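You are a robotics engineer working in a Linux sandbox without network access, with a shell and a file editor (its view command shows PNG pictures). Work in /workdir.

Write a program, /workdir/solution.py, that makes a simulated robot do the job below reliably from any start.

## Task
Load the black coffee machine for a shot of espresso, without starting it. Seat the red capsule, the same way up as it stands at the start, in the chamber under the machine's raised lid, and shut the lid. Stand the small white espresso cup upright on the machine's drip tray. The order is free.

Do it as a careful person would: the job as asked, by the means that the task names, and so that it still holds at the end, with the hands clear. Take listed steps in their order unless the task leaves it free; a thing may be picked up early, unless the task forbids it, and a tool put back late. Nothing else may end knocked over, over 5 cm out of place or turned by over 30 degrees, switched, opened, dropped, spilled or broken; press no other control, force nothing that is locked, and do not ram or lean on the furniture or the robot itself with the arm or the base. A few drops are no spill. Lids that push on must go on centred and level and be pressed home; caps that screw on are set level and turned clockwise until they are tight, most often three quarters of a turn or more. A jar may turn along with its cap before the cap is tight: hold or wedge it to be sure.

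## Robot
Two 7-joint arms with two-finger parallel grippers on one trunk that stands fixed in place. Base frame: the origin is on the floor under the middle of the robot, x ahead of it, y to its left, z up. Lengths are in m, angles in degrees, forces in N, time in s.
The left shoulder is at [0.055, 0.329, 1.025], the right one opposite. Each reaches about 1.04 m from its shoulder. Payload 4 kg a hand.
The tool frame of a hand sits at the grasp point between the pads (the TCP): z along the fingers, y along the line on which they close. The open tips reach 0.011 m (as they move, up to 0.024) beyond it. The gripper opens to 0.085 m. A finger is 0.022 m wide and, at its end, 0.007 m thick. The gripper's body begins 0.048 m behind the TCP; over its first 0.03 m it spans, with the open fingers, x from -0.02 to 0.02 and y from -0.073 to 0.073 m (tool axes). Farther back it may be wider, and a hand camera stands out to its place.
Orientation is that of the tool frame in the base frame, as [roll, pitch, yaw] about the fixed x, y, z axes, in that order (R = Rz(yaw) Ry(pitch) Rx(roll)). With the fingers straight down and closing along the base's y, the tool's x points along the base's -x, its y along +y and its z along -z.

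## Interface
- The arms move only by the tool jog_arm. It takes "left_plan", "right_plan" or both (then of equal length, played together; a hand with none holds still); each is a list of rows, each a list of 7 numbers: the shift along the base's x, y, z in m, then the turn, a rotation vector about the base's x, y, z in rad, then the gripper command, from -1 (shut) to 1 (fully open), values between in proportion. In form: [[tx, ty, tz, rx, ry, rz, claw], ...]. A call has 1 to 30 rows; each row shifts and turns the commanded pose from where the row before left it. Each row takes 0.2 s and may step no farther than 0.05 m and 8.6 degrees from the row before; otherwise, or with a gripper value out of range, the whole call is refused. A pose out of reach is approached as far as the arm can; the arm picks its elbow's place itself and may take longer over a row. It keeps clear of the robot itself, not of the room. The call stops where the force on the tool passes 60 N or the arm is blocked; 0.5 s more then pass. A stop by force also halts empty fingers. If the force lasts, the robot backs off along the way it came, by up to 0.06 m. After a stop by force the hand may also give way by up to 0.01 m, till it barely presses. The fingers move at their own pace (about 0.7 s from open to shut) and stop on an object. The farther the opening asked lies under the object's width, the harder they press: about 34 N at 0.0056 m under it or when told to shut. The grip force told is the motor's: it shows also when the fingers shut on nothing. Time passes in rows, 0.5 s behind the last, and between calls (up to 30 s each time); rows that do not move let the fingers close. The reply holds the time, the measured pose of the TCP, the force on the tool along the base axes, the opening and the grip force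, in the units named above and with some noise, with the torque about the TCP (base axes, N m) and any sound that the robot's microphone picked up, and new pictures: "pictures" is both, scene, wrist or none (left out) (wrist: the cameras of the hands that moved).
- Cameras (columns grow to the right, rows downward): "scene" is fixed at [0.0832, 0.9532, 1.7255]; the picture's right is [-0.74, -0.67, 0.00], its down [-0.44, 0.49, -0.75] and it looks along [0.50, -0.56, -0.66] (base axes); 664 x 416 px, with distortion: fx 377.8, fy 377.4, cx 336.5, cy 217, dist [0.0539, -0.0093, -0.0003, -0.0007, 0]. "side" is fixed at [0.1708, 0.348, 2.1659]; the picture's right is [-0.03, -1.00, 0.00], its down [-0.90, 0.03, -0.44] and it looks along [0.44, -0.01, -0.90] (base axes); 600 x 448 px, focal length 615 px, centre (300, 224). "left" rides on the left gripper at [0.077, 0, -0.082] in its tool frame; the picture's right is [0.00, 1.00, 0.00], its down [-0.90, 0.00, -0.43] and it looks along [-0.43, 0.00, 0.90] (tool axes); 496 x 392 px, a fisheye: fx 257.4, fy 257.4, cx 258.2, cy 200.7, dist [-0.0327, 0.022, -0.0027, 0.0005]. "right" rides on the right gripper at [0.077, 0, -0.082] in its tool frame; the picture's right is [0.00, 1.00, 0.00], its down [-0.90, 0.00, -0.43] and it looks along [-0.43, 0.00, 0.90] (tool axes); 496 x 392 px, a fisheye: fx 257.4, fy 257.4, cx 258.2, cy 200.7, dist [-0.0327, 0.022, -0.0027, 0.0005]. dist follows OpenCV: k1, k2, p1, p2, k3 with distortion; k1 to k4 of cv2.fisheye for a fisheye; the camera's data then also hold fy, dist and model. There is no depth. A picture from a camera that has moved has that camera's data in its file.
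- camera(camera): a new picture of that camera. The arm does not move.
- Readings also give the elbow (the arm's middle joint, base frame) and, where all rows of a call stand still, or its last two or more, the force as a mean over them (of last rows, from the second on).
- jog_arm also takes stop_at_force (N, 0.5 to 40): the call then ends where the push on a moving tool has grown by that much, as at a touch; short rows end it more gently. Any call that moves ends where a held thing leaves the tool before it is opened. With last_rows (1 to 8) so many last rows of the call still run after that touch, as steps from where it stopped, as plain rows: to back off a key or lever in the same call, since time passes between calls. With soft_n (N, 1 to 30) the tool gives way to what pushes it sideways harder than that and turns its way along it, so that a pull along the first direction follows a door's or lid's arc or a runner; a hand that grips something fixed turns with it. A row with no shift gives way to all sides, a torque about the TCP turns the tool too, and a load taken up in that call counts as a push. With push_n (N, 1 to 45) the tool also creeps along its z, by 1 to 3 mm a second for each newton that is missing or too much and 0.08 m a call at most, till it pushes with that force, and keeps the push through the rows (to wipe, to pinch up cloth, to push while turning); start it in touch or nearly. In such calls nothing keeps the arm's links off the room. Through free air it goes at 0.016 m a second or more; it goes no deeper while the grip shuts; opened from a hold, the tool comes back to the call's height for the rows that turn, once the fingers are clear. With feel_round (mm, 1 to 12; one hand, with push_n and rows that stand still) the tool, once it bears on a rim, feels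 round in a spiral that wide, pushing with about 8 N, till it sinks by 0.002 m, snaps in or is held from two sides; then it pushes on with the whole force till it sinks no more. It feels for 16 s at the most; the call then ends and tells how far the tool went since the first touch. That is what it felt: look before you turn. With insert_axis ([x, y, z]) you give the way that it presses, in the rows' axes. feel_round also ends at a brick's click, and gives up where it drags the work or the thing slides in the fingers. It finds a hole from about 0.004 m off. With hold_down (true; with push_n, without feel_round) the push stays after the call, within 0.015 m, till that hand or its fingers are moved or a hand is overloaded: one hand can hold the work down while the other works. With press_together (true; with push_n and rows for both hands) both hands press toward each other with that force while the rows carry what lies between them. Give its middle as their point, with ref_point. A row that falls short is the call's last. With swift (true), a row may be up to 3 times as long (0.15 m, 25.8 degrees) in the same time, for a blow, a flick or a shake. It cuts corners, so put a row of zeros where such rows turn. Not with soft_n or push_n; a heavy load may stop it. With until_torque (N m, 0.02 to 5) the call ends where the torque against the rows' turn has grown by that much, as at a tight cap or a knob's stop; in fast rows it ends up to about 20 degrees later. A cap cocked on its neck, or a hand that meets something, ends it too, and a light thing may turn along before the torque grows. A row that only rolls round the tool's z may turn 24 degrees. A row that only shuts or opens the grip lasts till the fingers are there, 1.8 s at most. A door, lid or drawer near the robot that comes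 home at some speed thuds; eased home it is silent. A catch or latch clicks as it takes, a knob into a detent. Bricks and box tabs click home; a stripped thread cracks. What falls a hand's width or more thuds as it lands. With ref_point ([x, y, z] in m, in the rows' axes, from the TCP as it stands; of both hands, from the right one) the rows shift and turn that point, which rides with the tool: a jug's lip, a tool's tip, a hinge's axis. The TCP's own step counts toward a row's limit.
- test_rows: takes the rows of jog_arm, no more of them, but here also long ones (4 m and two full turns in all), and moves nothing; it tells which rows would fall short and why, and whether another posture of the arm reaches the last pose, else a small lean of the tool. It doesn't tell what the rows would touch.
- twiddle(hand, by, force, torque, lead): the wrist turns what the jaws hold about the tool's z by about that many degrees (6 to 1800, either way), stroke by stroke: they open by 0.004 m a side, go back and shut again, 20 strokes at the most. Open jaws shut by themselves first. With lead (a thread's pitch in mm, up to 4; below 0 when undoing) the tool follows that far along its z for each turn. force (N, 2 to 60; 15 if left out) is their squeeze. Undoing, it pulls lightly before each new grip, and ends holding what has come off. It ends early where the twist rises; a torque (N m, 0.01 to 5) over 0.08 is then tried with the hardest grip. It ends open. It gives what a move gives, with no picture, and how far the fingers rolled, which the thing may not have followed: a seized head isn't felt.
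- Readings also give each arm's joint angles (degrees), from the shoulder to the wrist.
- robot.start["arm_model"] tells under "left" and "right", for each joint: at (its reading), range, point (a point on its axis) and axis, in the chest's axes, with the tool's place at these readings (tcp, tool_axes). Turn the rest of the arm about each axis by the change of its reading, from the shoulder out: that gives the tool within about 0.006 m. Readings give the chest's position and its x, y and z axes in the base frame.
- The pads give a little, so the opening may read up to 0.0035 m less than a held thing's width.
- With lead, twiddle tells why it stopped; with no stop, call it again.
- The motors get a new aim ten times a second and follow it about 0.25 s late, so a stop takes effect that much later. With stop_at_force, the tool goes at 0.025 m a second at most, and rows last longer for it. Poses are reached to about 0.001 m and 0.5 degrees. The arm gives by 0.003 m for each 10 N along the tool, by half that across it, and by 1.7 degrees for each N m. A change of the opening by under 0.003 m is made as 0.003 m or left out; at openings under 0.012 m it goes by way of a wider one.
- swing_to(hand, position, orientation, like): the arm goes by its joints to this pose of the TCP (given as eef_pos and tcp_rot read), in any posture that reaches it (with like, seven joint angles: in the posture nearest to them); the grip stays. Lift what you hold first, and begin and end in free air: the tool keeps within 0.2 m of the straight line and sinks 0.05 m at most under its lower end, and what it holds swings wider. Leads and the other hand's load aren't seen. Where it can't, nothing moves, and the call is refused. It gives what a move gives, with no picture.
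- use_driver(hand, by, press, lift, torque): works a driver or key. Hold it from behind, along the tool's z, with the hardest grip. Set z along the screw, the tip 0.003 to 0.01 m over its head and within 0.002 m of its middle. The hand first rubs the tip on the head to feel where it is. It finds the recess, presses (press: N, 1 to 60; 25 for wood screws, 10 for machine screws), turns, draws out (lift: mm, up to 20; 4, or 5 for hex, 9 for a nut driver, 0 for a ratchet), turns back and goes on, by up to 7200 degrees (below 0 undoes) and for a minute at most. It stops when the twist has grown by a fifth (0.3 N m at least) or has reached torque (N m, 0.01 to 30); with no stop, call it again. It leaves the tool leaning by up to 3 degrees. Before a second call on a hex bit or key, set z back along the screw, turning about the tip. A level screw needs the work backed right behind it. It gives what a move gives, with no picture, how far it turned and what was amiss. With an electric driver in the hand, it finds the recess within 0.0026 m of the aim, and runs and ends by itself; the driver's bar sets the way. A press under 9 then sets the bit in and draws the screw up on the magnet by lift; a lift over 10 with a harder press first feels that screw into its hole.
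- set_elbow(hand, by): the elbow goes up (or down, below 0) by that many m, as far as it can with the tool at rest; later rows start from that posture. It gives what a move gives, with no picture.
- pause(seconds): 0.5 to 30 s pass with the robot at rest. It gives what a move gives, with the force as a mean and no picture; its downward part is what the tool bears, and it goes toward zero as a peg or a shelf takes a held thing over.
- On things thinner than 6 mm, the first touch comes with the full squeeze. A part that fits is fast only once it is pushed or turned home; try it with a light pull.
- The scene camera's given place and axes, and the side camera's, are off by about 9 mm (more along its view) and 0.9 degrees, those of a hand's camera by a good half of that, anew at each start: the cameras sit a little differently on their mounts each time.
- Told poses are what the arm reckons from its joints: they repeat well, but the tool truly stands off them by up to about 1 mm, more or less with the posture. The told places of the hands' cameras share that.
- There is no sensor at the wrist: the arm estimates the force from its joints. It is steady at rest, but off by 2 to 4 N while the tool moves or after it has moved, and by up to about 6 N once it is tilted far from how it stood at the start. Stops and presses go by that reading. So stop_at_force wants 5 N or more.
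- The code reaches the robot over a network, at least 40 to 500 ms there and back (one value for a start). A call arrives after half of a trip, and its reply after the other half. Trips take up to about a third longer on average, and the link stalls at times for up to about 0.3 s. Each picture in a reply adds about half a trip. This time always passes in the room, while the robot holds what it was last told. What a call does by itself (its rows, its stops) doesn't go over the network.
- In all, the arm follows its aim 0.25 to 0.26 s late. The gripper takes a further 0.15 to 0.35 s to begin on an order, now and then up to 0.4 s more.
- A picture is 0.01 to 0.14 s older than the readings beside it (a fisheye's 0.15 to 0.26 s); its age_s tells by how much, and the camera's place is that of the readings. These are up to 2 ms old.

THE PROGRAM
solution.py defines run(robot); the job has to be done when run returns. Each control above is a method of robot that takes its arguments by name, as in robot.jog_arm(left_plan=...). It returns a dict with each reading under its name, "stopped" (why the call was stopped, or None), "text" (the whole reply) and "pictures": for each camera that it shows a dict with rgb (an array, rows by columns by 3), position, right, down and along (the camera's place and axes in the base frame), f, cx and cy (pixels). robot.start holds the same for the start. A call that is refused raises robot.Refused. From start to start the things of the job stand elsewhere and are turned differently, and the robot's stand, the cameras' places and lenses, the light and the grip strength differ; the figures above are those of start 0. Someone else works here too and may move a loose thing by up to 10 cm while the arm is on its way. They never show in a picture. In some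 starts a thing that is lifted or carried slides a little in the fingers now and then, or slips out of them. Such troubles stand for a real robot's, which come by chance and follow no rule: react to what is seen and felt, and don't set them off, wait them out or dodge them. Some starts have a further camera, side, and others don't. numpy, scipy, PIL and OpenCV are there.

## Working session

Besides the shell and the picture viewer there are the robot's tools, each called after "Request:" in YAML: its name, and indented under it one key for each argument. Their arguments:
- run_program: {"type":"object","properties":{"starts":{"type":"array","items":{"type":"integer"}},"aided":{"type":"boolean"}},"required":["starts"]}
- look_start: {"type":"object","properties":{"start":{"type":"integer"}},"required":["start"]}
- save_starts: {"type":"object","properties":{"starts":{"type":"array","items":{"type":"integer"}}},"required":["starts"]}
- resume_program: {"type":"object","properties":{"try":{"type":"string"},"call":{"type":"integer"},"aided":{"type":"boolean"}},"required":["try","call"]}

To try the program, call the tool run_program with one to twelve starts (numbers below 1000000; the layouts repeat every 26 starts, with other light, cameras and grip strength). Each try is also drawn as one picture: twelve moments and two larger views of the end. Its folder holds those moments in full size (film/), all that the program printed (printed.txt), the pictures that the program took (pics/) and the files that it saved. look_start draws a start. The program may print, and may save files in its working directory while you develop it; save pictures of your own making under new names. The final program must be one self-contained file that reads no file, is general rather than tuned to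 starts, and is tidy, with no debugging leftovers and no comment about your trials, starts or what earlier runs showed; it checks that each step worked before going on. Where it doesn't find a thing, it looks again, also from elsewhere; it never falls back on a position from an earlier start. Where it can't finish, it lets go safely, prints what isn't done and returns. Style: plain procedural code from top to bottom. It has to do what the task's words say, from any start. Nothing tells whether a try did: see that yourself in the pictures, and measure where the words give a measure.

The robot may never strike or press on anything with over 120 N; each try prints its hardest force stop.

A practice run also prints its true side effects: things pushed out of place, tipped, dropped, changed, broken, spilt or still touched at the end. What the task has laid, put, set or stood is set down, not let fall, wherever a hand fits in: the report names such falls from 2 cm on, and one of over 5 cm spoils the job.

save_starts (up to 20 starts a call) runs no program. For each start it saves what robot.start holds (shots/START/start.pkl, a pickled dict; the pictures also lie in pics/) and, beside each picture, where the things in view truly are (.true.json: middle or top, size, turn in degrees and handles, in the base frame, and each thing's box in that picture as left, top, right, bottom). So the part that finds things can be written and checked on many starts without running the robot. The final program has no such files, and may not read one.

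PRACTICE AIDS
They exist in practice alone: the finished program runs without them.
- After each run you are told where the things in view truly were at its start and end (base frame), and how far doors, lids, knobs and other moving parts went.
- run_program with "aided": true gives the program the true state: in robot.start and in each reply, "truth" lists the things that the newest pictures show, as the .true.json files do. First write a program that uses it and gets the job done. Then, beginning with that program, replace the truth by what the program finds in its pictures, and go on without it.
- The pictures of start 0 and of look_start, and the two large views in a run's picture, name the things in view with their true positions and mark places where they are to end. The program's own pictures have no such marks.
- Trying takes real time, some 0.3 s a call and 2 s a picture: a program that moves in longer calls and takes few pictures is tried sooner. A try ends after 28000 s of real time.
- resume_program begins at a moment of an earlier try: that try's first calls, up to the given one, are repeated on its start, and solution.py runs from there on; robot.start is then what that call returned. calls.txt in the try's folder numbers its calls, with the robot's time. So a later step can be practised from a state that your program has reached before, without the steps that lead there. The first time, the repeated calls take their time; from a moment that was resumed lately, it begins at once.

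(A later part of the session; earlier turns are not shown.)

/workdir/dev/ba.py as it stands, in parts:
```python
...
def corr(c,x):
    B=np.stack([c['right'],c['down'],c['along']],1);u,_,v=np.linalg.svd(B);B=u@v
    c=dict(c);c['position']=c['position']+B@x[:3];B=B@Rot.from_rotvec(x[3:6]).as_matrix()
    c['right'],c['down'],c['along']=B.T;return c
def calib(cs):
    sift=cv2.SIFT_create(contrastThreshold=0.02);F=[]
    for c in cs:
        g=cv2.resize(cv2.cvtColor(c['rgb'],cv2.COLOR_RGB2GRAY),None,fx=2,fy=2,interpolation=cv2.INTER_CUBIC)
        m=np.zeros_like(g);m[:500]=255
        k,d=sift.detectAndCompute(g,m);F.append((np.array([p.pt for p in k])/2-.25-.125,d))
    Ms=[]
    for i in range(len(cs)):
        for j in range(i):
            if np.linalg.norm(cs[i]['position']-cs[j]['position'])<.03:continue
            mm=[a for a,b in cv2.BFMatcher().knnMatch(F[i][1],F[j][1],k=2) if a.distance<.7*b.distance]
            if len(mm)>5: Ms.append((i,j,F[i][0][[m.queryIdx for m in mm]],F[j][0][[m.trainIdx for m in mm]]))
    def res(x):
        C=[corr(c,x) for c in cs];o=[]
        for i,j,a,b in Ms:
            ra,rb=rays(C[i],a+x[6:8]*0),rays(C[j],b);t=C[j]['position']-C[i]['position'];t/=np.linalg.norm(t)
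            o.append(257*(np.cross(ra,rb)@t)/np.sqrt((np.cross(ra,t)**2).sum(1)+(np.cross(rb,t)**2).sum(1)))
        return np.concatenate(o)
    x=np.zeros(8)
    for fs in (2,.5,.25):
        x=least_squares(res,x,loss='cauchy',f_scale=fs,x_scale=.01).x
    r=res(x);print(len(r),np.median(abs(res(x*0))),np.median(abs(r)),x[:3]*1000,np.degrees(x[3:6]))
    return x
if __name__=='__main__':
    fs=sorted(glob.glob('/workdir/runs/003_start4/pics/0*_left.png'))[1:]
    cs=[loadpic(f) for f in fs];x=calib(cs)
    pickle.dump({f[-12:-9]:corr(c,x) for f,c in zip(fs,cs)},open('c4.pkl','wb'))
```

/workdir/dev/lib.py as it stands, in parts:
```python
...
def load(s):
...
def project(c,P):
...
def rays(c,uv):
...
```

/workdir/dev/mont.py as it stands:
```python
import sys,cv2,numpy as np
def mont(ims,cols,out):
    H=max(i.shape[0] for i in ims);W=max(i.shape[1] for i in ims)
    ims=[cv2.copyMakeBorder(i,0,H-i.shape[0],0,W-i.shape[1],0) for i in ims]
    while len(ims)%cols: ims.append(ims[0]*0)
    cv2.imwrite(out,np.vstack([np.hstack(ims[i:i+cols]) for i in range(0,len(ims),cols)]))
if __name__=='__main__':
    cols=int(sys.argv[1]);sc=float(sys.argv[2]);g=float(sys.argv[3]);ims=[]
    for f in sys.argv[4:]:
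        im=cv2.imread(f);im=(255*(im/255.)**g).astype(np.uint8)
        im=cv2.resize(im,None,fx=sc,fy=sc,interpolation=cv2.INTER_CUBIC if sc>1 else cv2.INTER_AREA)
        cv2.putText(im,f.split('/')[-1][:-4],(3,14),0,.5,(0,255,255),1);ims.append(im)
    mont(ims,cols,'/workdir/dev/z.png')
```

View /workdir/dev/z.png

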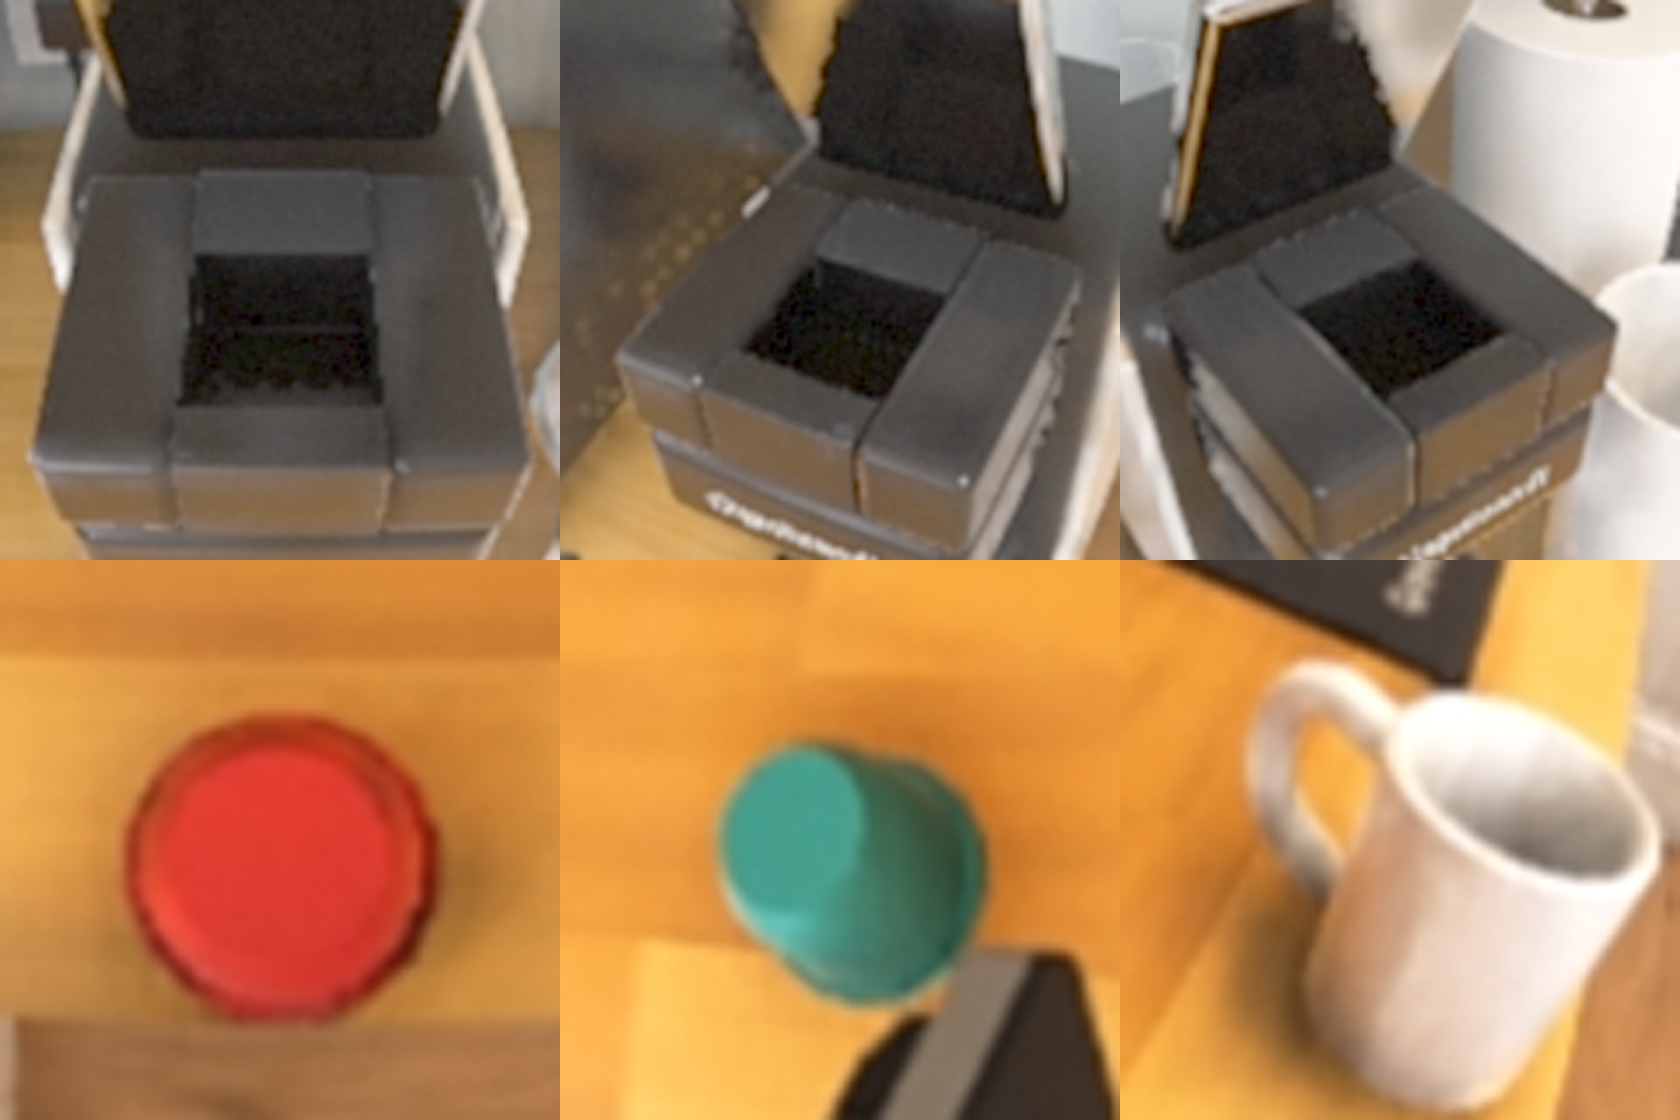

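```bash
cd /workdir/dev; python3 - <<'E'
s=open('ba.py').read()
s=s.replace("m=np.zeros_like(g);m[:500]=255","m=np.zeros_like(g);cv2.circle(m,(int(2*c['cx']),int(2*c['cy'])),480,255,-1);m[470:]=0")
s=s.replace("    x=np.zeros(8)\n","""    x=np.zeros(8)
    r=res(x);k=0;N=[]
    for i,j,a,b in Ms:
        ok=abs(r[k:k+len(a)])<5;k+=len(a)
        if ok.sum()>3:N.append((i,j,a[ok],b[ok]))
    Ms=N
""").replace("-.25-.125","-.375+.5")
open('ba.py','w').write(s)
E
python3 ba.py; sed -i 's/-.375+.5/-.375/' ba.py; python3 ba.py
```

```text
799 0.7756424741399054 0.5483824330301571 [ 4.01817952 -5.05034948 -5.95574405] [-0.24856767 -0.09629044  0.41395282]
799 0.8068889960205814 0.5412453641844567 [ 4.25551228 -4.8145536  -5.85438223] [-0.3334313   0.00290653  0.42950311]
```

```bash
cd /workdir/dev; python3 - <<'E'
s=open('ba.py').read()
s=s.replace("    c['right'],c['down'],c['along']=B.T;return c","    c['right'],c['down'],c['along']=B.T\n    if len(x)>6: c['f']=c['f']*(1+x[6]);c['fy']=c['fy']*(1+x[6]);c['cx']=c['cx']+257*x[7];c['cy']=c['cy']+257*x[8]\n    return c")
s=s.replace("a+x[6:8]*0","a").replace("np.zeros(8)","np.zeros(n)").replace("def calib(cs):","def calib(cs,n=6):").replace("np.degrees(x[3:6]))","np.degrees(x[3:6]),x[6:]*257,np.percentile(abs(r),[25,50,75,90]))\n    k=0\n    if 0:\n      for i,j,a,b in Ms:print(i,j,len(a),np.round([np.median(r[k:k+len(a)]),np.median(abs(r[k:k+len(a)]))],2),end=';');k+=len(a)").replace(";x=calib(cs)",";calib(cs,9);x=calib(cs)")
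open('ba.py','w').write(s)
E
python3 ba.py
cat > wire.py <<'E'
from lib import *
from mont import mont
C=pickle.load(open('c4.pkl','rb'));o=np.array([.821,.33,0])
def box(x0,x1,y0,y1,z0,z1):
    c=np.array([[x,y,z] for x in(x0,x1) for y in(y0,y1) for z in(z0,z1)])
    return [(c[i],c[j]) for i in range(8) for j in range(i) if bin(i^j).count('1')==1]
L=box(-.02,.02,-.02,.02,1.14,1.14)+box(-.036,.05,-.05,.05,1.11,1.14)+box(-.032,.05,-.046,.046,1.07,1.11)+box(-.059,.041,-.055,.055,.92,.936)+box(.046,.25,-.06,.06,.92,1.13)
out=[]
for k in ['012','021','023','028','034','026']:
    c=C[k];u,v=project(c,o+[0,0,1.06 if k in('028','034') else 1.1])[0].astype(int);w=130;S=2.5
    im=cv2.copyMakeBorder(c['rgb'],w,w,w,w,0)[v:v+2*w,u:u+2*w]
    im=cv2.resize((255*(im/255.)**.55).astype(np.uint8),None,fx=S,fy=S,interpolation=cv2.INTER_CUBIC)[:,:,::-1].copy()
    for a,b in L:
        p=(project(c,o+a+np.linspace(0,1,14)[:,None]*(b-a))-[u-w,v-w]+.5)*S-.5
        for q in p: cv2.circle(im,tuple(np.round(q).astype(int).tolist()),1,(0,255,0),-1)
    out.append(im)
mont(out,3,'z.png')
E
python3 wire.py
```

```text
799 0.8068889960205814 0.5389371526024233 [ 4.92927018 -4.29490162 -7.4210419 ] [-0.40055394  0.10794971  0.45233597] [1.39805201 0.84655721 0.73424895] [0.18576567 0.53893715 1.37945093 2.75693121]
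799 0.8068889960205814 0.5412461073491438 [ 4.25523115 -4.81479715 -5.85446279] [-0.33346464  0.00294209  0.42950673] [] [0.18178887 0.54124611 1.39077408 2.86677716]
```

View /workdir/dev/z.png

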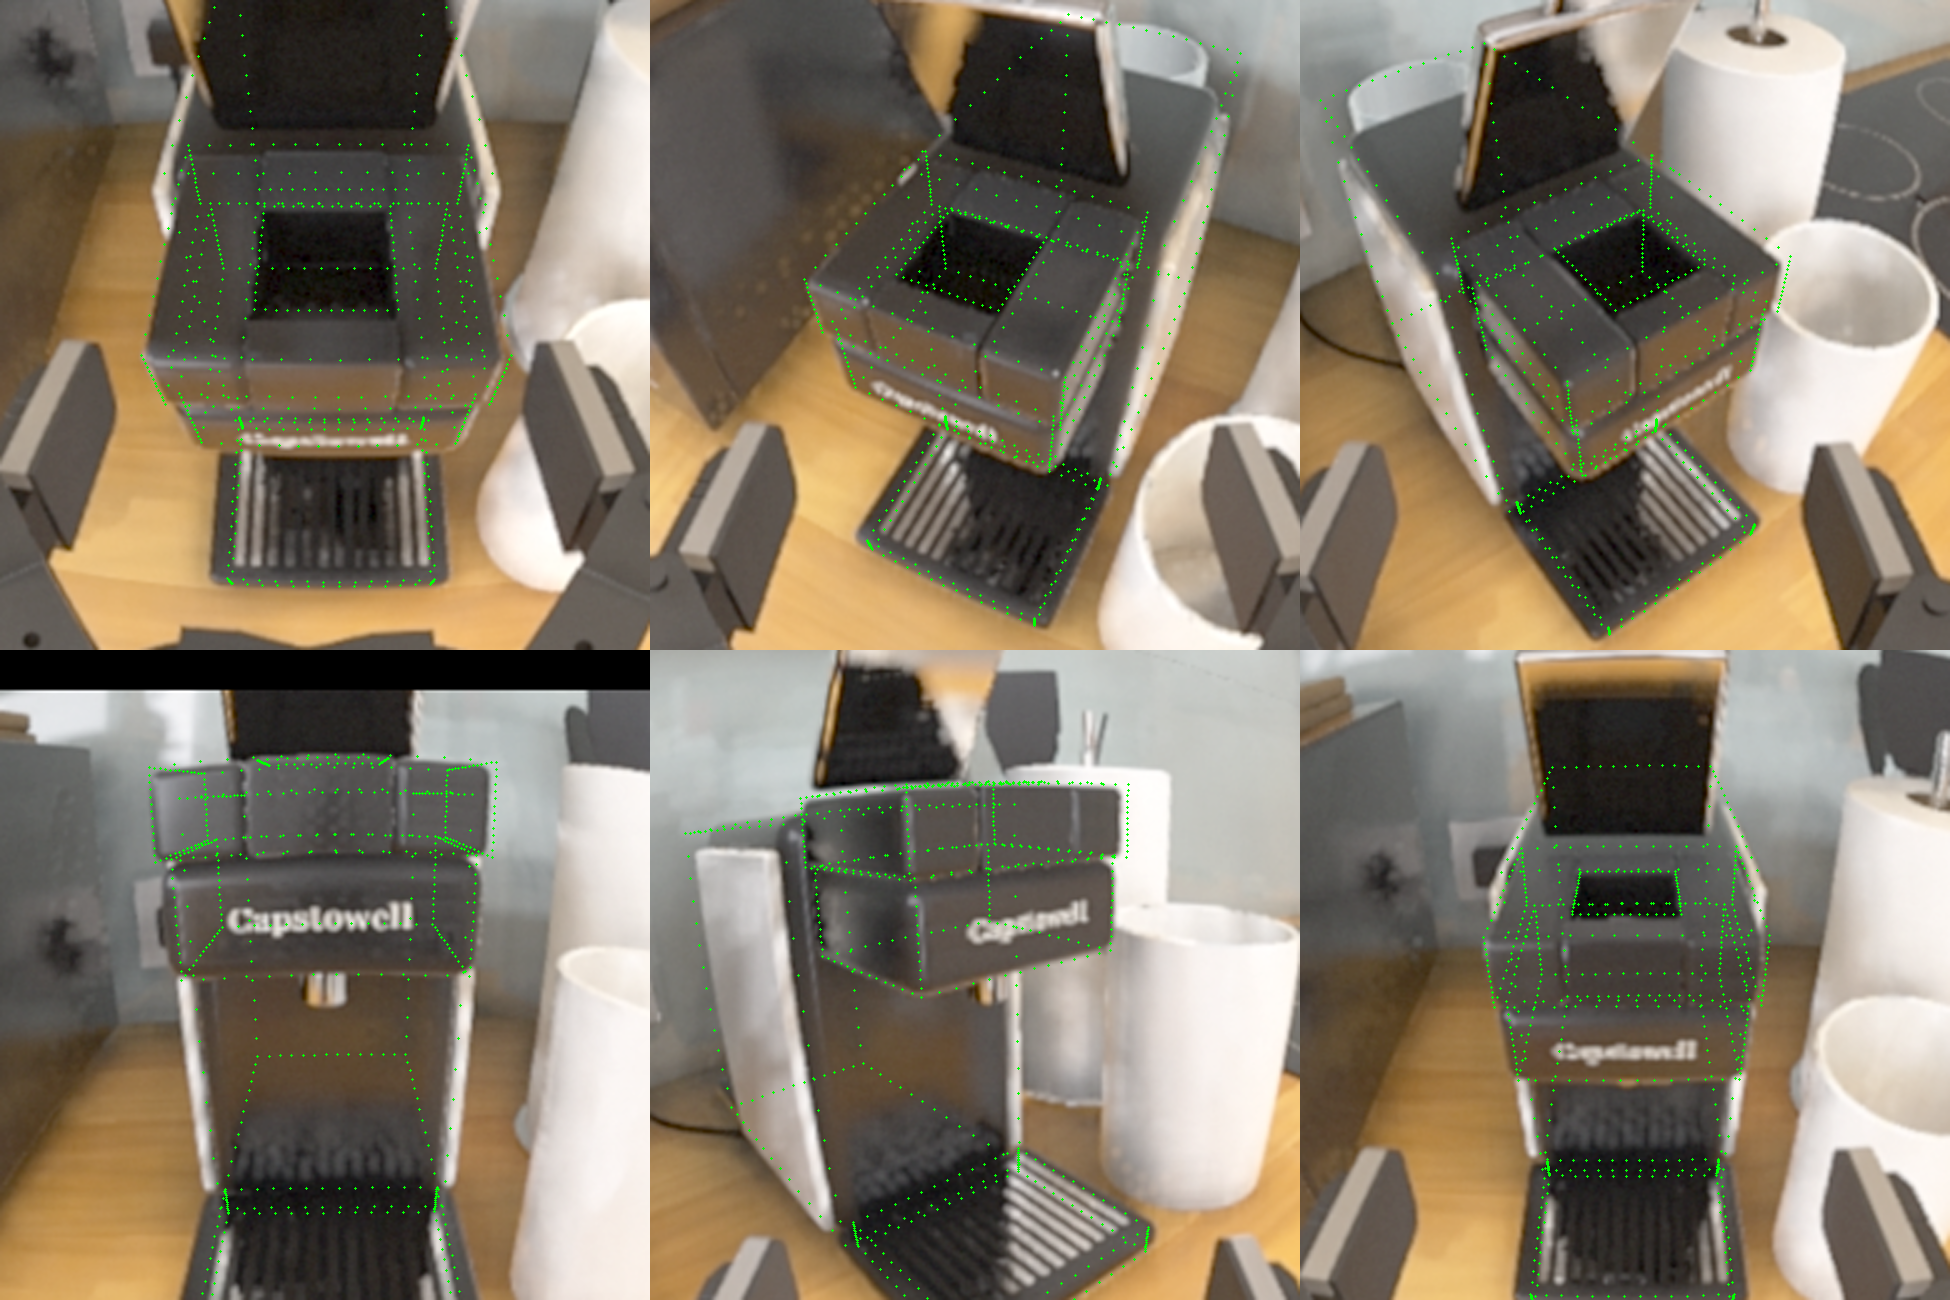

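```bash
cd /workdir/dev; cat > hand.py <<'E'
from lib import *
from mont import mont
from scipy.spatial.transform import Rotation as Rot
out=[]
for s,h,cam in [(6,'left','scene'),(22,'left','scene'),(25,'left','scene'),(13,'right','scene'),(30,'left','scene'),(8,'right','side')]:
    d=load(s)[0];c=d['pictures'][cam];p=np.array(d[h+'_eef_pos']);R=Rot.from_euler('xyz',d[h+'_tcp_rot'],degrees=True).as_matrix()
    u,v=project(c,p+R@[0.02,0,-.1])[0].astype(int);w=75;S=4
    im=cv2.copyMakeBorder(c['rgb'],w,w,w,w,0)[v:v+2*w,u:u+2*w]
    if im.shape[:2]!=(2*w,2*w):continue
    im=cv2.resize((255*(im/255.)**.7).astype(np.uint8),None,fx=S,fy=S,interpolation=cv2.INTER_CUBIC)[:,:,::-1].copy()
    for x in np.arange(-.06,.121,.02):
        for z in np.arange(-.24,.021,.02):
            q=(project(c,p+R@[x,0,z])[0]-[u-w,v-w]+.5)*S-.5
            cv2.circle(im,tuple(np.round(q).astype(int).tolist()),2,(0,0,255) if abs(x)<1e-6 or abs(z)<1e-6 or abs(z+.1)<1e-6 else (0,255,0),-1)
    q=(project(c,p+R@[.077,0,-.082])[0]-[u-w,v-w]+.5)*S-.5;cv2.circle(im,tuple(np.round(q).astype(int).tolist()),4,(255,255,0),-1)
    out.append(im)
mont(out,3,'z.png')
E
python3 hand.py
python3 - <<'E'
import sys;sys.path.insert(0,'/workdir/dev')
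from lib import *
def tri(obs):
    A=np.zeros((3,3));b=np.zeros(3)
    for s,cam,uv in obs:
        d,T,R,o=load(s);c=d['pictures'][cam];r=R.T@rays(c,uv)[0];p=R.T@(c['position']-o);P=np.eye(3)-np.outer(r,r);A+=P;b+=P@p
    return np.round(np.linalg.solve(A,b),3)
def onz(s,cam,uv,z):
    d,T,R,o=load(s);c=d['pictures'][cam];r=R.T@rays(c,uv)[0];p=R.T@(c['position']-o);return np.round(p+r*(z-p[2])/r[2],3)
print('cupboard corner',tri([(0,'side',(355,87)),(3,'side',(441,598-448)),(4,'side',(1139-600,647-448)),(0,'scene',(313,66)),(6,'scene',(298,880-832)),(5,'scene',(1681-1328,518-416))]))
print('micro front right top',tri([(0,'side',(143,170)),(3,'side',(235,578-448)),(0,'scene',(213,181)),(9,'scene',(135,280))]))
print('micro foot',onz(0,'side',(166,233),.93),onz(3,'side',(248,643-448),.93))
print('corner',onz(0,'side',(158,336),.92),onz(3,'side',(186,717-448),.92),onz(4,'side',(823-600,692-448),.92))
print('hob',onz(0,'side',(401,301),.925),onz(0,'side',(381,99),.925),onz(3,'side',(394,826-448),.925))
print('hood',tri([(0,'side',(467,57)),(3,'side',(491,590-448)),(2,'side',(1709-1200,122)),(1,'scene',(1080-664,57))]))
E
```

```text
cupboard corner [ 0.022 -0.213  1.346]
micro front right top [-0.048  0.193  1.203]
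micro foot [-0.059  0.199  0.93 ] [-0.028  0.191  0.93 ]
corner [-0.29   0.202  0.92 ] [-0.264  0.197  0.92 ] [-0.275  0.194  0.92 ]
hob [-0.23  -0.308  0.925] [ 0.298 -0.311  0.925] [-0.23  -0.322  0.925]
hood [-0.146 -0.3    1.595]
```

View /workdir/dev/z.png

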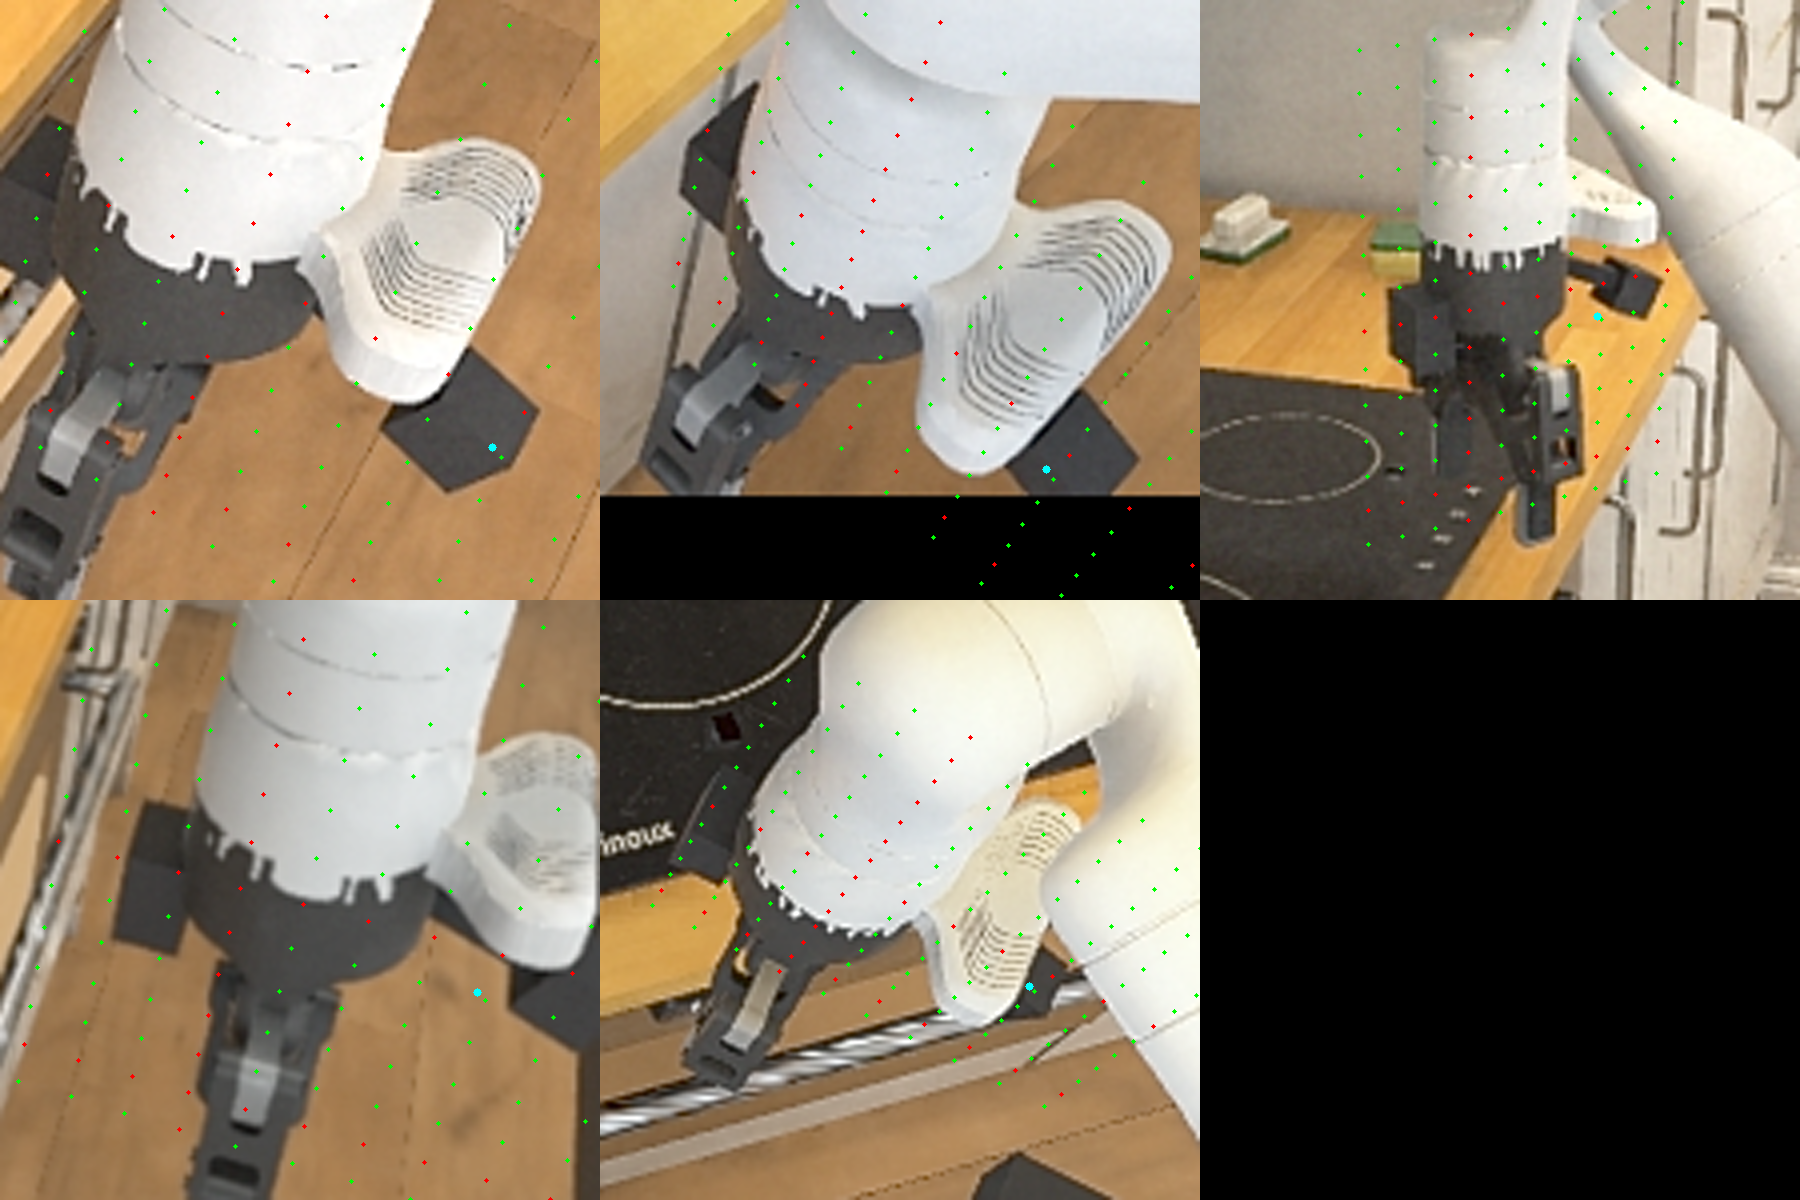

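```bash
cd /workdir; cat > solution.py <<'E'
import numpy as np, pickle
from scipy.spatial.transform import Rotation as Rot
def tool(az,tilt):
    a,t=np.radians([az,tilt])
    z=np.array([np.sin(t)*np.cos(a),np.sin(t)*np.sin(a),-np.cos(t)]);x=np.array([np.cos(t)*np.cos(a),np.cos(t)*np.sin(a),np.sin(t)])
    return np.stack([x,np.cross(z,x),z],1)
def run(robot):
    st={'r':robot.start};F=open('log.txt','w')
    T={t['name']:t for t in robot.start['truth']}
    yaw=T['capsule chamber']['yaw'];o=np.array(T['capsule chamber']['top'][:2]+[0]);M=Rot.from_euler('z',yaw,degrees=True).as_matrix()
    h='left' if o[1]>0 else 'right'
    log=[]
    def pose(h):
        r=st['r'];return np.array(r[h+'_eef_pos']),Rot.from_euler('xyz',r[h+'_tcp_rot'],degrees=True).as_matrix()
    def go(p,R,g=1,pic=None,h=h):
        p0,R0=pose(h);dp=p-p0;dr=Rot.from_matrix(R@R0.T).as_rotvec()
        n=int(max(np.linalg.norm(dp)/0.03,np.linalg.norm(dr)/0.13,1))+1
        t=robot.test_rows(**{h+'_plan':[list(map(float,[*dp,*dr,g]))]})['text']
        rows=[[*(dp/n),*(dr/n),g]]*n+[[0,0,0,0,0,0,g]]*2
        r=st['r']=robot.jog_arm(**{h+'_plan':[list(map(float,x)) for x in rows]})
        p1,R1=pose(h)
        print(h,np.round(M.T@(p-o),3),'err',np.round(np.linalg.norm(p1-p),4),round(np.degrees(Rot.from_matrix(R@R1.T).magnitude()),1),r['stopped'],[int(x) for x in r[h+'_joint angles']],np.round(M.T@(np.array(r[h+'_elbow'])-o),2),r['time_s'],t,file=F,flush=True)
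        if pic:
            for c in pic:
                q=robot.camera(camera=c);log.append((c,q,r))
        return r
    W=lambda *p:o+M@np.array(p)
    def flip(h):
        p0,R0=pose(h);m=robot.start['arm_model'][h]
        s=np.sign(-m['at'][6]*m['axis'][6][2])
        go(p0+[0,0,.05],tool(180+s*90,0),h=h)
        go(p0+[0,0,.05],tool(0,0),h=h)
    flip(h)
    cup=np.array(T['espresso cup']['centre']);hy=T['espresso cup']['yaw']
    if h=='left':
        flip('right')
        go(np.array([.55,.1,1.2]),tool(-20,70))
        go(np.array([.40,-.2,1.15]),tool(45,60),h='right')
        go(np.array([.40,-.08,1.15]),tool(70,95),h='right',pic=['right'])
        go(np.array([.55,.1,1.2]),tool(-20,70),g=.3,pic=['right'])
        go(np.array([.55,.1,1.2]),tool(-20,70),g=-.35,pic=['right'])
        go(np.array([.50,-.05,1.12]),tool(90,95),h='right',pic=['right'])
        go(np.array([.45,-.08,1.25]),tool(90,75),h='right',pic=['right'])
        go(np.array([.32,-.08,1.15]),tool(80,95),h='right',pic=['right'])
        go(np.array([.55,.3,1.2]),tool(-20,70))
        go(cup+[-.06,-.12,.12],tool(62,85),h='right',pic=['right'])
        go(cup+[-.06,-.12,.05],tool(62,85),h='right',pic=['right'])
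        go(cup+[-.04,-.07,.07],tool(62,70),h='right',pic=['right'])
        go(cup+[-.0,-.0,.09],tool(45,50),h='right',pic=['right'])
        go(cup+[-.0,-.0,.09],tool(75,40),h='right',pic=['right'])
    else:
        go(W(-.25,-.1,1.2),tool(yaw+30,50),pic=[h,'scene'])
        go(W(-.12,0,1.2),tool(yaw+20,60),pic=[h,'scene'])
        go(W(-.07,0,1.18),tool(yaw+20,57),pic=[h,'scene'])
        go(W(-.07,0,1.18),tool(yaw+0,65),pic=[h,'scene'])
        go(W(-.12,0,1.06),tool(yaw+0,65),pic=[h,'scene'])
        go(W(-.07,0,1.0),tool(yaw+0,65),pic=[h,'scene'])
        go(W(-.2,0,1.06),tool(yaw+0,65),pic=[h,'scene'])
        for a in (-30,-60,-20,30,70,110,70):
            go(cup+[0,0,.12],tool(yaw+a,64),pic=[h])
        for a in (90,60,30):
            go(W(-.15,.15,1.05),tool(yaw+a,57),pic=[h])
    pickle.dump((log,o,M),open('log.pkl','wb'))
E
```

```text
(no output)
```

Request:
run_program:
  starts: [4,5]
  aided: true

```text
start 4: the program ran to its end; ended at 62 s after 47 calls; force stops 0; side effects: none; picture: runs/004_start4/film.png
truly, at the start (base frame, m): coffee capsule middle [0.568, 0.402, 0.933], turned -13.0 degrees; capsule chamber top [0.821, 0.33, 1.11], turned 0.0 degrees; capsule lid middle [0.857, 0.33, 1.195], turned to 62.0 degrees (shut 0.0, open 80.0); espresso cup middle [0.603, 0.156, 0.949], turned -28.0 degrees; coffee machine drip tray top [0.812, 0.33, 0.936], turned 0.0 degrees; hob two zone key middle [0.624, -0.325, 0.926], slid to -0.0 (shut 0.0, open 0.002); hob three zone key middle [0.624, -0.365, 0.926], slid to -0.0 (shut 0.0, open 0.002); hob one zone key middle [0.624, -0.285, 0.926], slid to -0.0 (shut 0.0, open 0.002); hob four zone key middle [0.624, -0.405, 0.926], slid to -0.0 (shut 0.0, open 0.002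); hob plus key middle [0.624, -0.225, 0.926], slid to -0.0 (shut 0.0, open 0.002); coffee capsule middle [0.645, 0.27, 0.933], turned 0.0 degrees; hob minus key middle [0.624, -0.185, 0.926], slid to -0.0 (shut 0.0, open 0.002); oven temperature dial middle [0.564, -0.425, 0.82], turned to 0.0 degrees (shut 0.0, open 260.0); hob power key middle [0.624, -0.145, 0.926], slid to -0.0 (shut 0.0, open 0.002); oven mode dial middle [0.564, -0.085, 0.82], turned to 0.0 degrees (shut 0.0, open 270.0)
truly, at the end (base frame, m): coffee capsule middle [0.568, 0.402, 0.933], turned -13.0 degrees; capsule chamber top [0.821, 0.33, 1.11], turned 0.0 degrees; capsule lid middle [0.857, 0.33, 1.195], turned to 62.0 degrees (shut 0.0, open 80.0); espresso cup middle [0.617, 0.081, 0.949], turned -36.0 degrees; coffee machine drip tray top [0.812, 0.33, 0.936], turned 0.0 degrees; coffee capsule middle [0.645, 0.27, 0.933], turned 0.0 degrees; used capsule pot middle [0.8, 0.195, 0.995], turned 0.0 degrees; hob power key middle [0.624, -0.145, 0.926], slid to -0.0 (shut 0.0, open 0.002); kitchen roll middle [0.93, 0.15, 1.04], turned 0.0 degrees; oven mode dial middle [0.564, -0.085, 0.82], turned to 0.0 degrees (shut 0.0, open 270.0); kitchen roll holder middle [0.93, 0.15, 1.057], turned 0.0 degrees; microwave power dial middle [0.76, 0.576, 1.114], turned to 180.0 degrees (shut 0.0, open 180.0); hob minus key middle [0.624, -0.185, 0.926], slid to -0.0 (shut 0.0, open 0.002); capsule coffee machine middle [0.933, 0.33, 1.03], turned -90.0 degrees; coffee key middle [0.92, 0.33, 1.137], slid to -0.0 (shut 0.0, open 0.002); microwave timer dial middle [0.76, 0.576, 1.017], turned to -0.0 degrees (shut 0.0, open 300.0)
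truly, parts that move: capsule lid turns from 0 (shut) to 80 (open) degrees: 62 at the start, 62 to 62 on the way, 62 at the end; hob two zone key slides from 0 (shut) to 2 (open) mm: -0 at the start, -0 to -0 on the way, -0 at the end; hob three zone key slides from 0 (shut) to 2 (open) mm: -0 at the start, -0 to -0 on the way, -0 at the end; hob one zone key slides from 0 (shut) to 2 (open) mm: -0 at the start, -0 to -0 on the way, -0 at the end; hob four zone key slides from 0 (shut) to 2 (open) mm: -0 at the start, -0 to -0 on the way, -0 at the end; hob plus key slides from 0 (shut) to 2 (open) mm: -0 at the start, -0 to -0 on the way, -0 at the end; hob minus key slides from 0 (shut) to 2 (open) mm: -0 at the start, -0 to -0 on the way, -0 at the end; oven temperature dial turns from 0 (shut) to 260 (open) degrees: 0 at the start, 0 to 0 on the way, 0 at the end

start 5: the program ran to its end; ended at 66 s after 62 calls; force stops 0; side effects: none; picture: runs/004_start5/film.png
truly, at the start (base frame, m): coffee capsule middle [0.704, -0.105, 0.933], turned -105.0 degrees; capsule chamber top [0.849, -0.312, 1.11], turned -45.0 degrees; capsule lid middle [0.874, -0.337, 1.195], turned to 62.0 degrees (shut 0.0, open 80.0); espresso cup middle [0.549, -0.331, 0.949], turned 21.0 degrees; coffee machine drip tray top [0.843, -0.305, 0.936], turned -45.0 degrees; hob power key middle [0.374, -0.508, 0.926], slid to -0.0 (shut 0.0, open 0.002); hob minus key middle [0.346, -0.537, 0.926], slid to -0.0 (shut 0.0, open 0.002); hob plus key middle [0.317, -0.565, 0.926], slid to -0.0 (shut 0.0, open 0.002); oven mode dial middle [0.374, -0.423, 0.82], turned to 0.0 degrees (shut 0.0, open 270.0); hob one zone key middle [0.275, -0.607, 0.926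], slid to -0.0 (shut 0.0, open 0.002); coffee capsule middle [0.682, -0.23, 0.933], turned -45.0 degrees; hob two zone key middle [0.247, -0.636, 0.926], slid to -0.0 (shut 0.0, open 0.002); used capsule pot middle [0.739, -0.392, 0.995], turned -45.0 degrees; hob three zone key middle [0.218, -0.664, 0.926], slid to -0.0 (shut 0.0, open 0.002); hob four zone key middle [0.19, -0.692, 0.926], slid to -0.0 (shut 0.0, open 0.002)
truly, at the end (base frame, m): coffee capsule middle [0.704, -0.105, 0.933], turned -105.0 degrees; capsule chamber top [0.849, -0.312, 1.11], turned -45.0 degrees; capsule lid middle [0.874, -0.337, 1.195], turned to 62.0 degrees (shut 0.0, open 80.0); espresso cup middle [0.549, -0.331, 0.949], turned 21.0 degrees; coffee machine drip tray top [0.843, -0.305, 0.936], turned -45.0 degrees; microwave timer dial middle [0.981, -0.095, 1.017], turned to -0.0 degrees (shut 0.0, open 300.0); microwave power dial middle [0.981, -0.095, 1.114], turned to 180.0 degrees (shut 0.0, open 180.0); coffee capsule middle [0.682, -0.23, 0.933], turned -45.0 degrees; capsule coffee machine middle [0.928, -0.391, 1.03], turned -135.0 degrees; coffee key middle [0.919, -0.382, 1.137], slid to -0.0 (shut 0.0, open 0.002); used capsule pot middle [0.739, -0.392, 0.995], turned -45.0 degrees; microwave door middle [1.163, 0.048, 1.061], turned to 0.0 degrees (shut 0.0, open 100.0); bread board middle [1.163, -0.194, 1.198], turned -45.0 degrees; bread board middle [1.163, -0.194, 1.214], turned -45.0 degrees; coffee machine water tank middle [1.017, -0.479, 1.027], turned -135.0 degrees; kitchen roll middle [0.799, -0.516, 1.04], turned -45.0 degrees
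truly, parts that move: capsule lid turns from 0 (shut) to 80 (open) degrees: 62 at the start, 62 to 62 on the way, 62 at the end; hob power key slides from 0 (shut) to 2 (open) mm: -0 at the start, -0 to -0 on the way, -0 at the end; hob minus key slides from 0 (shut) to 2 (open) mm: -0 at the start, -0 to -0 on the way, -0 at the end; hob plus key slides from 0 (shut) to 2 (open) mm: -0 at the start, -0 to -0 on the way, -0 at the end; oven mode dial turns from 0 (shut) to 270 (open) degrees: 0 at the start, 0 to 0 on the way, 0 at the end; hob one zone key slides from 0 (shut) to 2 (open) mm: -0 at the start, -0 to -0 on the way, -0 at the end; hob two zone key slides from 0 (shut) to 2 (open) mm: -0 at the start, -0 to -0 on the way, -0 at the end; hob three zone key slides from 0 (shut) to 2 (open) mm: -0 at the start, -0 to -0 on the way, -0 at the end
```

```bash
cd /workdir; cat runs/004_start4/log.txt runs/004_start5/log.txt | sed 's/hand: every row.*/ok/' | cut -c1-260; python3 dev/mont.py 4 1 0.75 $(ls runs/004_start4/pics/*_right.png | tail -n +2)
```

```text
left [-0.447  0.005  1.179] err 0.0008 0.1 None [-113, -6, -100, 80, -6, 98, -77] [-0.75 -0.05  1.44] 4.0 every row is in reach
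left [-0.447  0.005  1.179] err 0.0005 0.1 None [-121, -3, -112, 80, -3, 98, 8] [-0.76 -0.04  1.44] 8.2 every row is in reach
right [-0.447 -0.665  1.18 ] err 0.0004 0.3 None [-112, -5, -101, 80, -5, 98, -79] [-0.75 -0.61  1.44] 12.3 every row is in reach
right [-0.447 -0.665  1.18 ] err 0.0008 0.1 None [-119, -4, -109, 80, -3, 98, 9] [-0.75 -0.62  1.44] 16.5 every row is in reach
left [-0.271 -0.23   1.2  ] err 0.0004 0.2 None [-75, -35, -64, 118, -103, 42, 82] [-0.83 -0.24  1.36] 22.0 every row is in reach
right [-0.421 -0.53   1.15 ] err 0.0007 0.4 None [-104, 42, -132, 129, 20, 23, 11] [-0.85 -0.93  1.34] 25.6 every row is in reach
right [-0.421 -0.41   1.15 ] err 0.0005 0.2 None [-60, 68, -97, 140, 39, -19, 31] [-0.58 -1.    1.18] 28.3 every row is in reach
left [-0.271 -0.23   1.2  ] err 0.0004 0.4 None [-75, -36, -64, 119, -104, 42, 82] [-0.83 -0.24  1.36] 30.8 every row is in reach
left [-0.271 -0.23   1.2  ] err 0.0008 0.4 None [-75, -36, -64, 118, -102, 41, 81] [-0.83 -0.24  1.36] 33.2 every row is in reach
right [-0.321 -0.38   1.12 ] err 0.0006 0.4 None [-40, 99, -111, 105, 33, 32, 53] [-0.45 -0.94  0.96] 36.2 every row is in reach
right [-0.371 -0.41   1.25 ] err 0.0012 0.2 None [-47, 67, -119, 94, 22, 49, 36] [-0.51 -0.95  1.19] 39.3 every row is in reach
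right [-0.501 -0.41   1.15 ] err 0.0008 0.4 None [-61, 77, -106, 144, 32, -6, 37] [-0.58 -1.03  1.12] 42.5 every row is in reach
left [-0.271 -0.03   1.2  ] err 0.0009 0.3 None [-86, -13, -54, 122, -94, 53, 105] [-0.78 -0.1   1.43] 46.0 every row is in reach
right [-0.278 -0.294  1.069] err 0.0009 0.5 None [-29, 62, -75, 122, 21, -31, 44] [-0.44 -0.85  1.23] 49.3 every row is in reach
right [-0.278 -0.294  0.999] err 0.0009 0.2 None [-26, 70, -68, 124, 27, -37, 48] [-0.41 -0.85  1.17] 52.0 every row is in reach
right [-0.258 -0.244  1.019] err 0.0011 0.3 None [-16, 51, -64, 112, 8, -18, 41] [-0.45 -0.76  1.29] 54.6 every row is in reach
right [-0.218 -0.174  1.039] err 0.0004 0.1 None [41, 30, 1, 87, -20, 12, 22] [-0.59 -0.52  1.39] 58.1 every row is in reach
right [-0.218 -0.174  1.039] err 0.0006 0.2 None [22, 40, -18, 63, -18, 47, 51] [-0.5  -0.56  1.34] 61.1 every row is in reach
right [-0.319 -0.352  1.179] err 0.0007 0.1 None [94, -14, 76, 83, 14, 99, 73] [-0.46 -0.63  1.43] 4.0 every row is in reach
right [-0.319 -0.352  1.179] err 0.0006 0.1 None [69, -2, 68, 83, 2, 98, -1] [-0.53 -0.58  1.44] 8.2 every row is in reach
right [-0.25 -0.1   1.2 ] err 0.0009 0.5 None [77, 8, 56, 92, 30, 45, -53] [-0.58 -0.51  1.44] 11.5 every row is in reach
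right [-0.12 -0.    1.2 ] err 0.0004 0.4 None [52, 33, 51, 70, 17, 39, -52] [-0.57 -0.33  1.37] 15.2 every row is in reach
right [-0.07 -0.    1.18] err 0.001 0.2 None [42, 35, 45, 65, 12, 39, -45] [-0.53 -0.32  1.36] 18.3 every row is in reach
right [-0.07 -0.    1.18] err 0.0007 0.2 None [46, 50, 58, 51, 15, 57, -65] [-0.55 -0.24  1.29] 21.4 every row is in reach
right [-0.12 -0.    1.06] err 0.0007 0.2 None [57, 56, 61, 69, 16, 45, -79] [-0.61 -0.22  1.25] 24.8 every row is in reach
right [-0.07 -0.    1.  ] err 0.0006 0.4 None [51, 62, 60, 69, 15, 38, -82] [-0.58 -0.2   1.21] 27.9 every row is in reach
right [-0.2   0.    1.06] err 0.0008 0.2 None [67, 55, 63, 73, 17, 50, -83] [-0.67 -0.24  1.26] 31.5 every row is in reach
right [-0.199 -0.226  1.069] err 0.0011 0.2 None [71, 52, 75, 91, 15, 62, -91] [-0.69 -0.27  1.28] 35.7 every row is in reach
right [-0.199 -0.226  1.069] err 0.0006 0.3 None [50, 63, 72, 58, 5, 99, -94] [-0.57 -0.19  1.21] 38.8 every row is in reach
right [-0.199 -0.226  1.069] err 0.0005 0.4 None [77, 47, 76, 100, 20, 50, -90] [-0.71 -0.3   1.3 ] 42.0 every row is in reach
right [-0.199 -0.226  1.069] err 0.0005 0.3 None [89, 34, 104, 137, 43, -23, -70] [-0.7  -0.39  1.37] 45.4 every row is in reach
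right [-0.199 -0.226  1.069] err 0.0008 0.2 None [36, 18, 78, 132, 81, -69, -50] [-0.51 -0.44  1.42] 48.7 every row is in reach
right [-0.199 -0.226  1.069] err 0.0005 0.1 None [-1, 34, 50, 100, 102, -104, -44] [-0.36 -0.41  1.37] 52.0 every row is in reach
right [-0.199 -0.226  1.069] err 0.0004 0.2 None [19, 10, 54, 132, 80, -57, -48] [-0.5  -0.5   1.44] 55.2 every row is in reach
right [-0.15  0.15  1.05] err 0.0008 0.5 None [22, 51, 42, 61, 89, -58, -96] [-0.41 -0.27  1.29] 59.7 every row is in reach
right [-0.15  0.15  1.05] err 0.0007 0.2 None [43, 48, 54, 74, 94, -30, -123] [-0.53 -0.25  1.3 ] 62.8 every row is in reach
right [-0.15  0.15  1.05] err 0.0015 6.7 None [55, 77, 107, 65, 90, -54, -175] [-0.61 -0.16  1.11] 65.9 right hand would fall short: row 1 (row 1: joint 7 at its end (1 is at the shoulder); short by 0.0 m and 7.0 degrees; another posture of the arm reaches the
```

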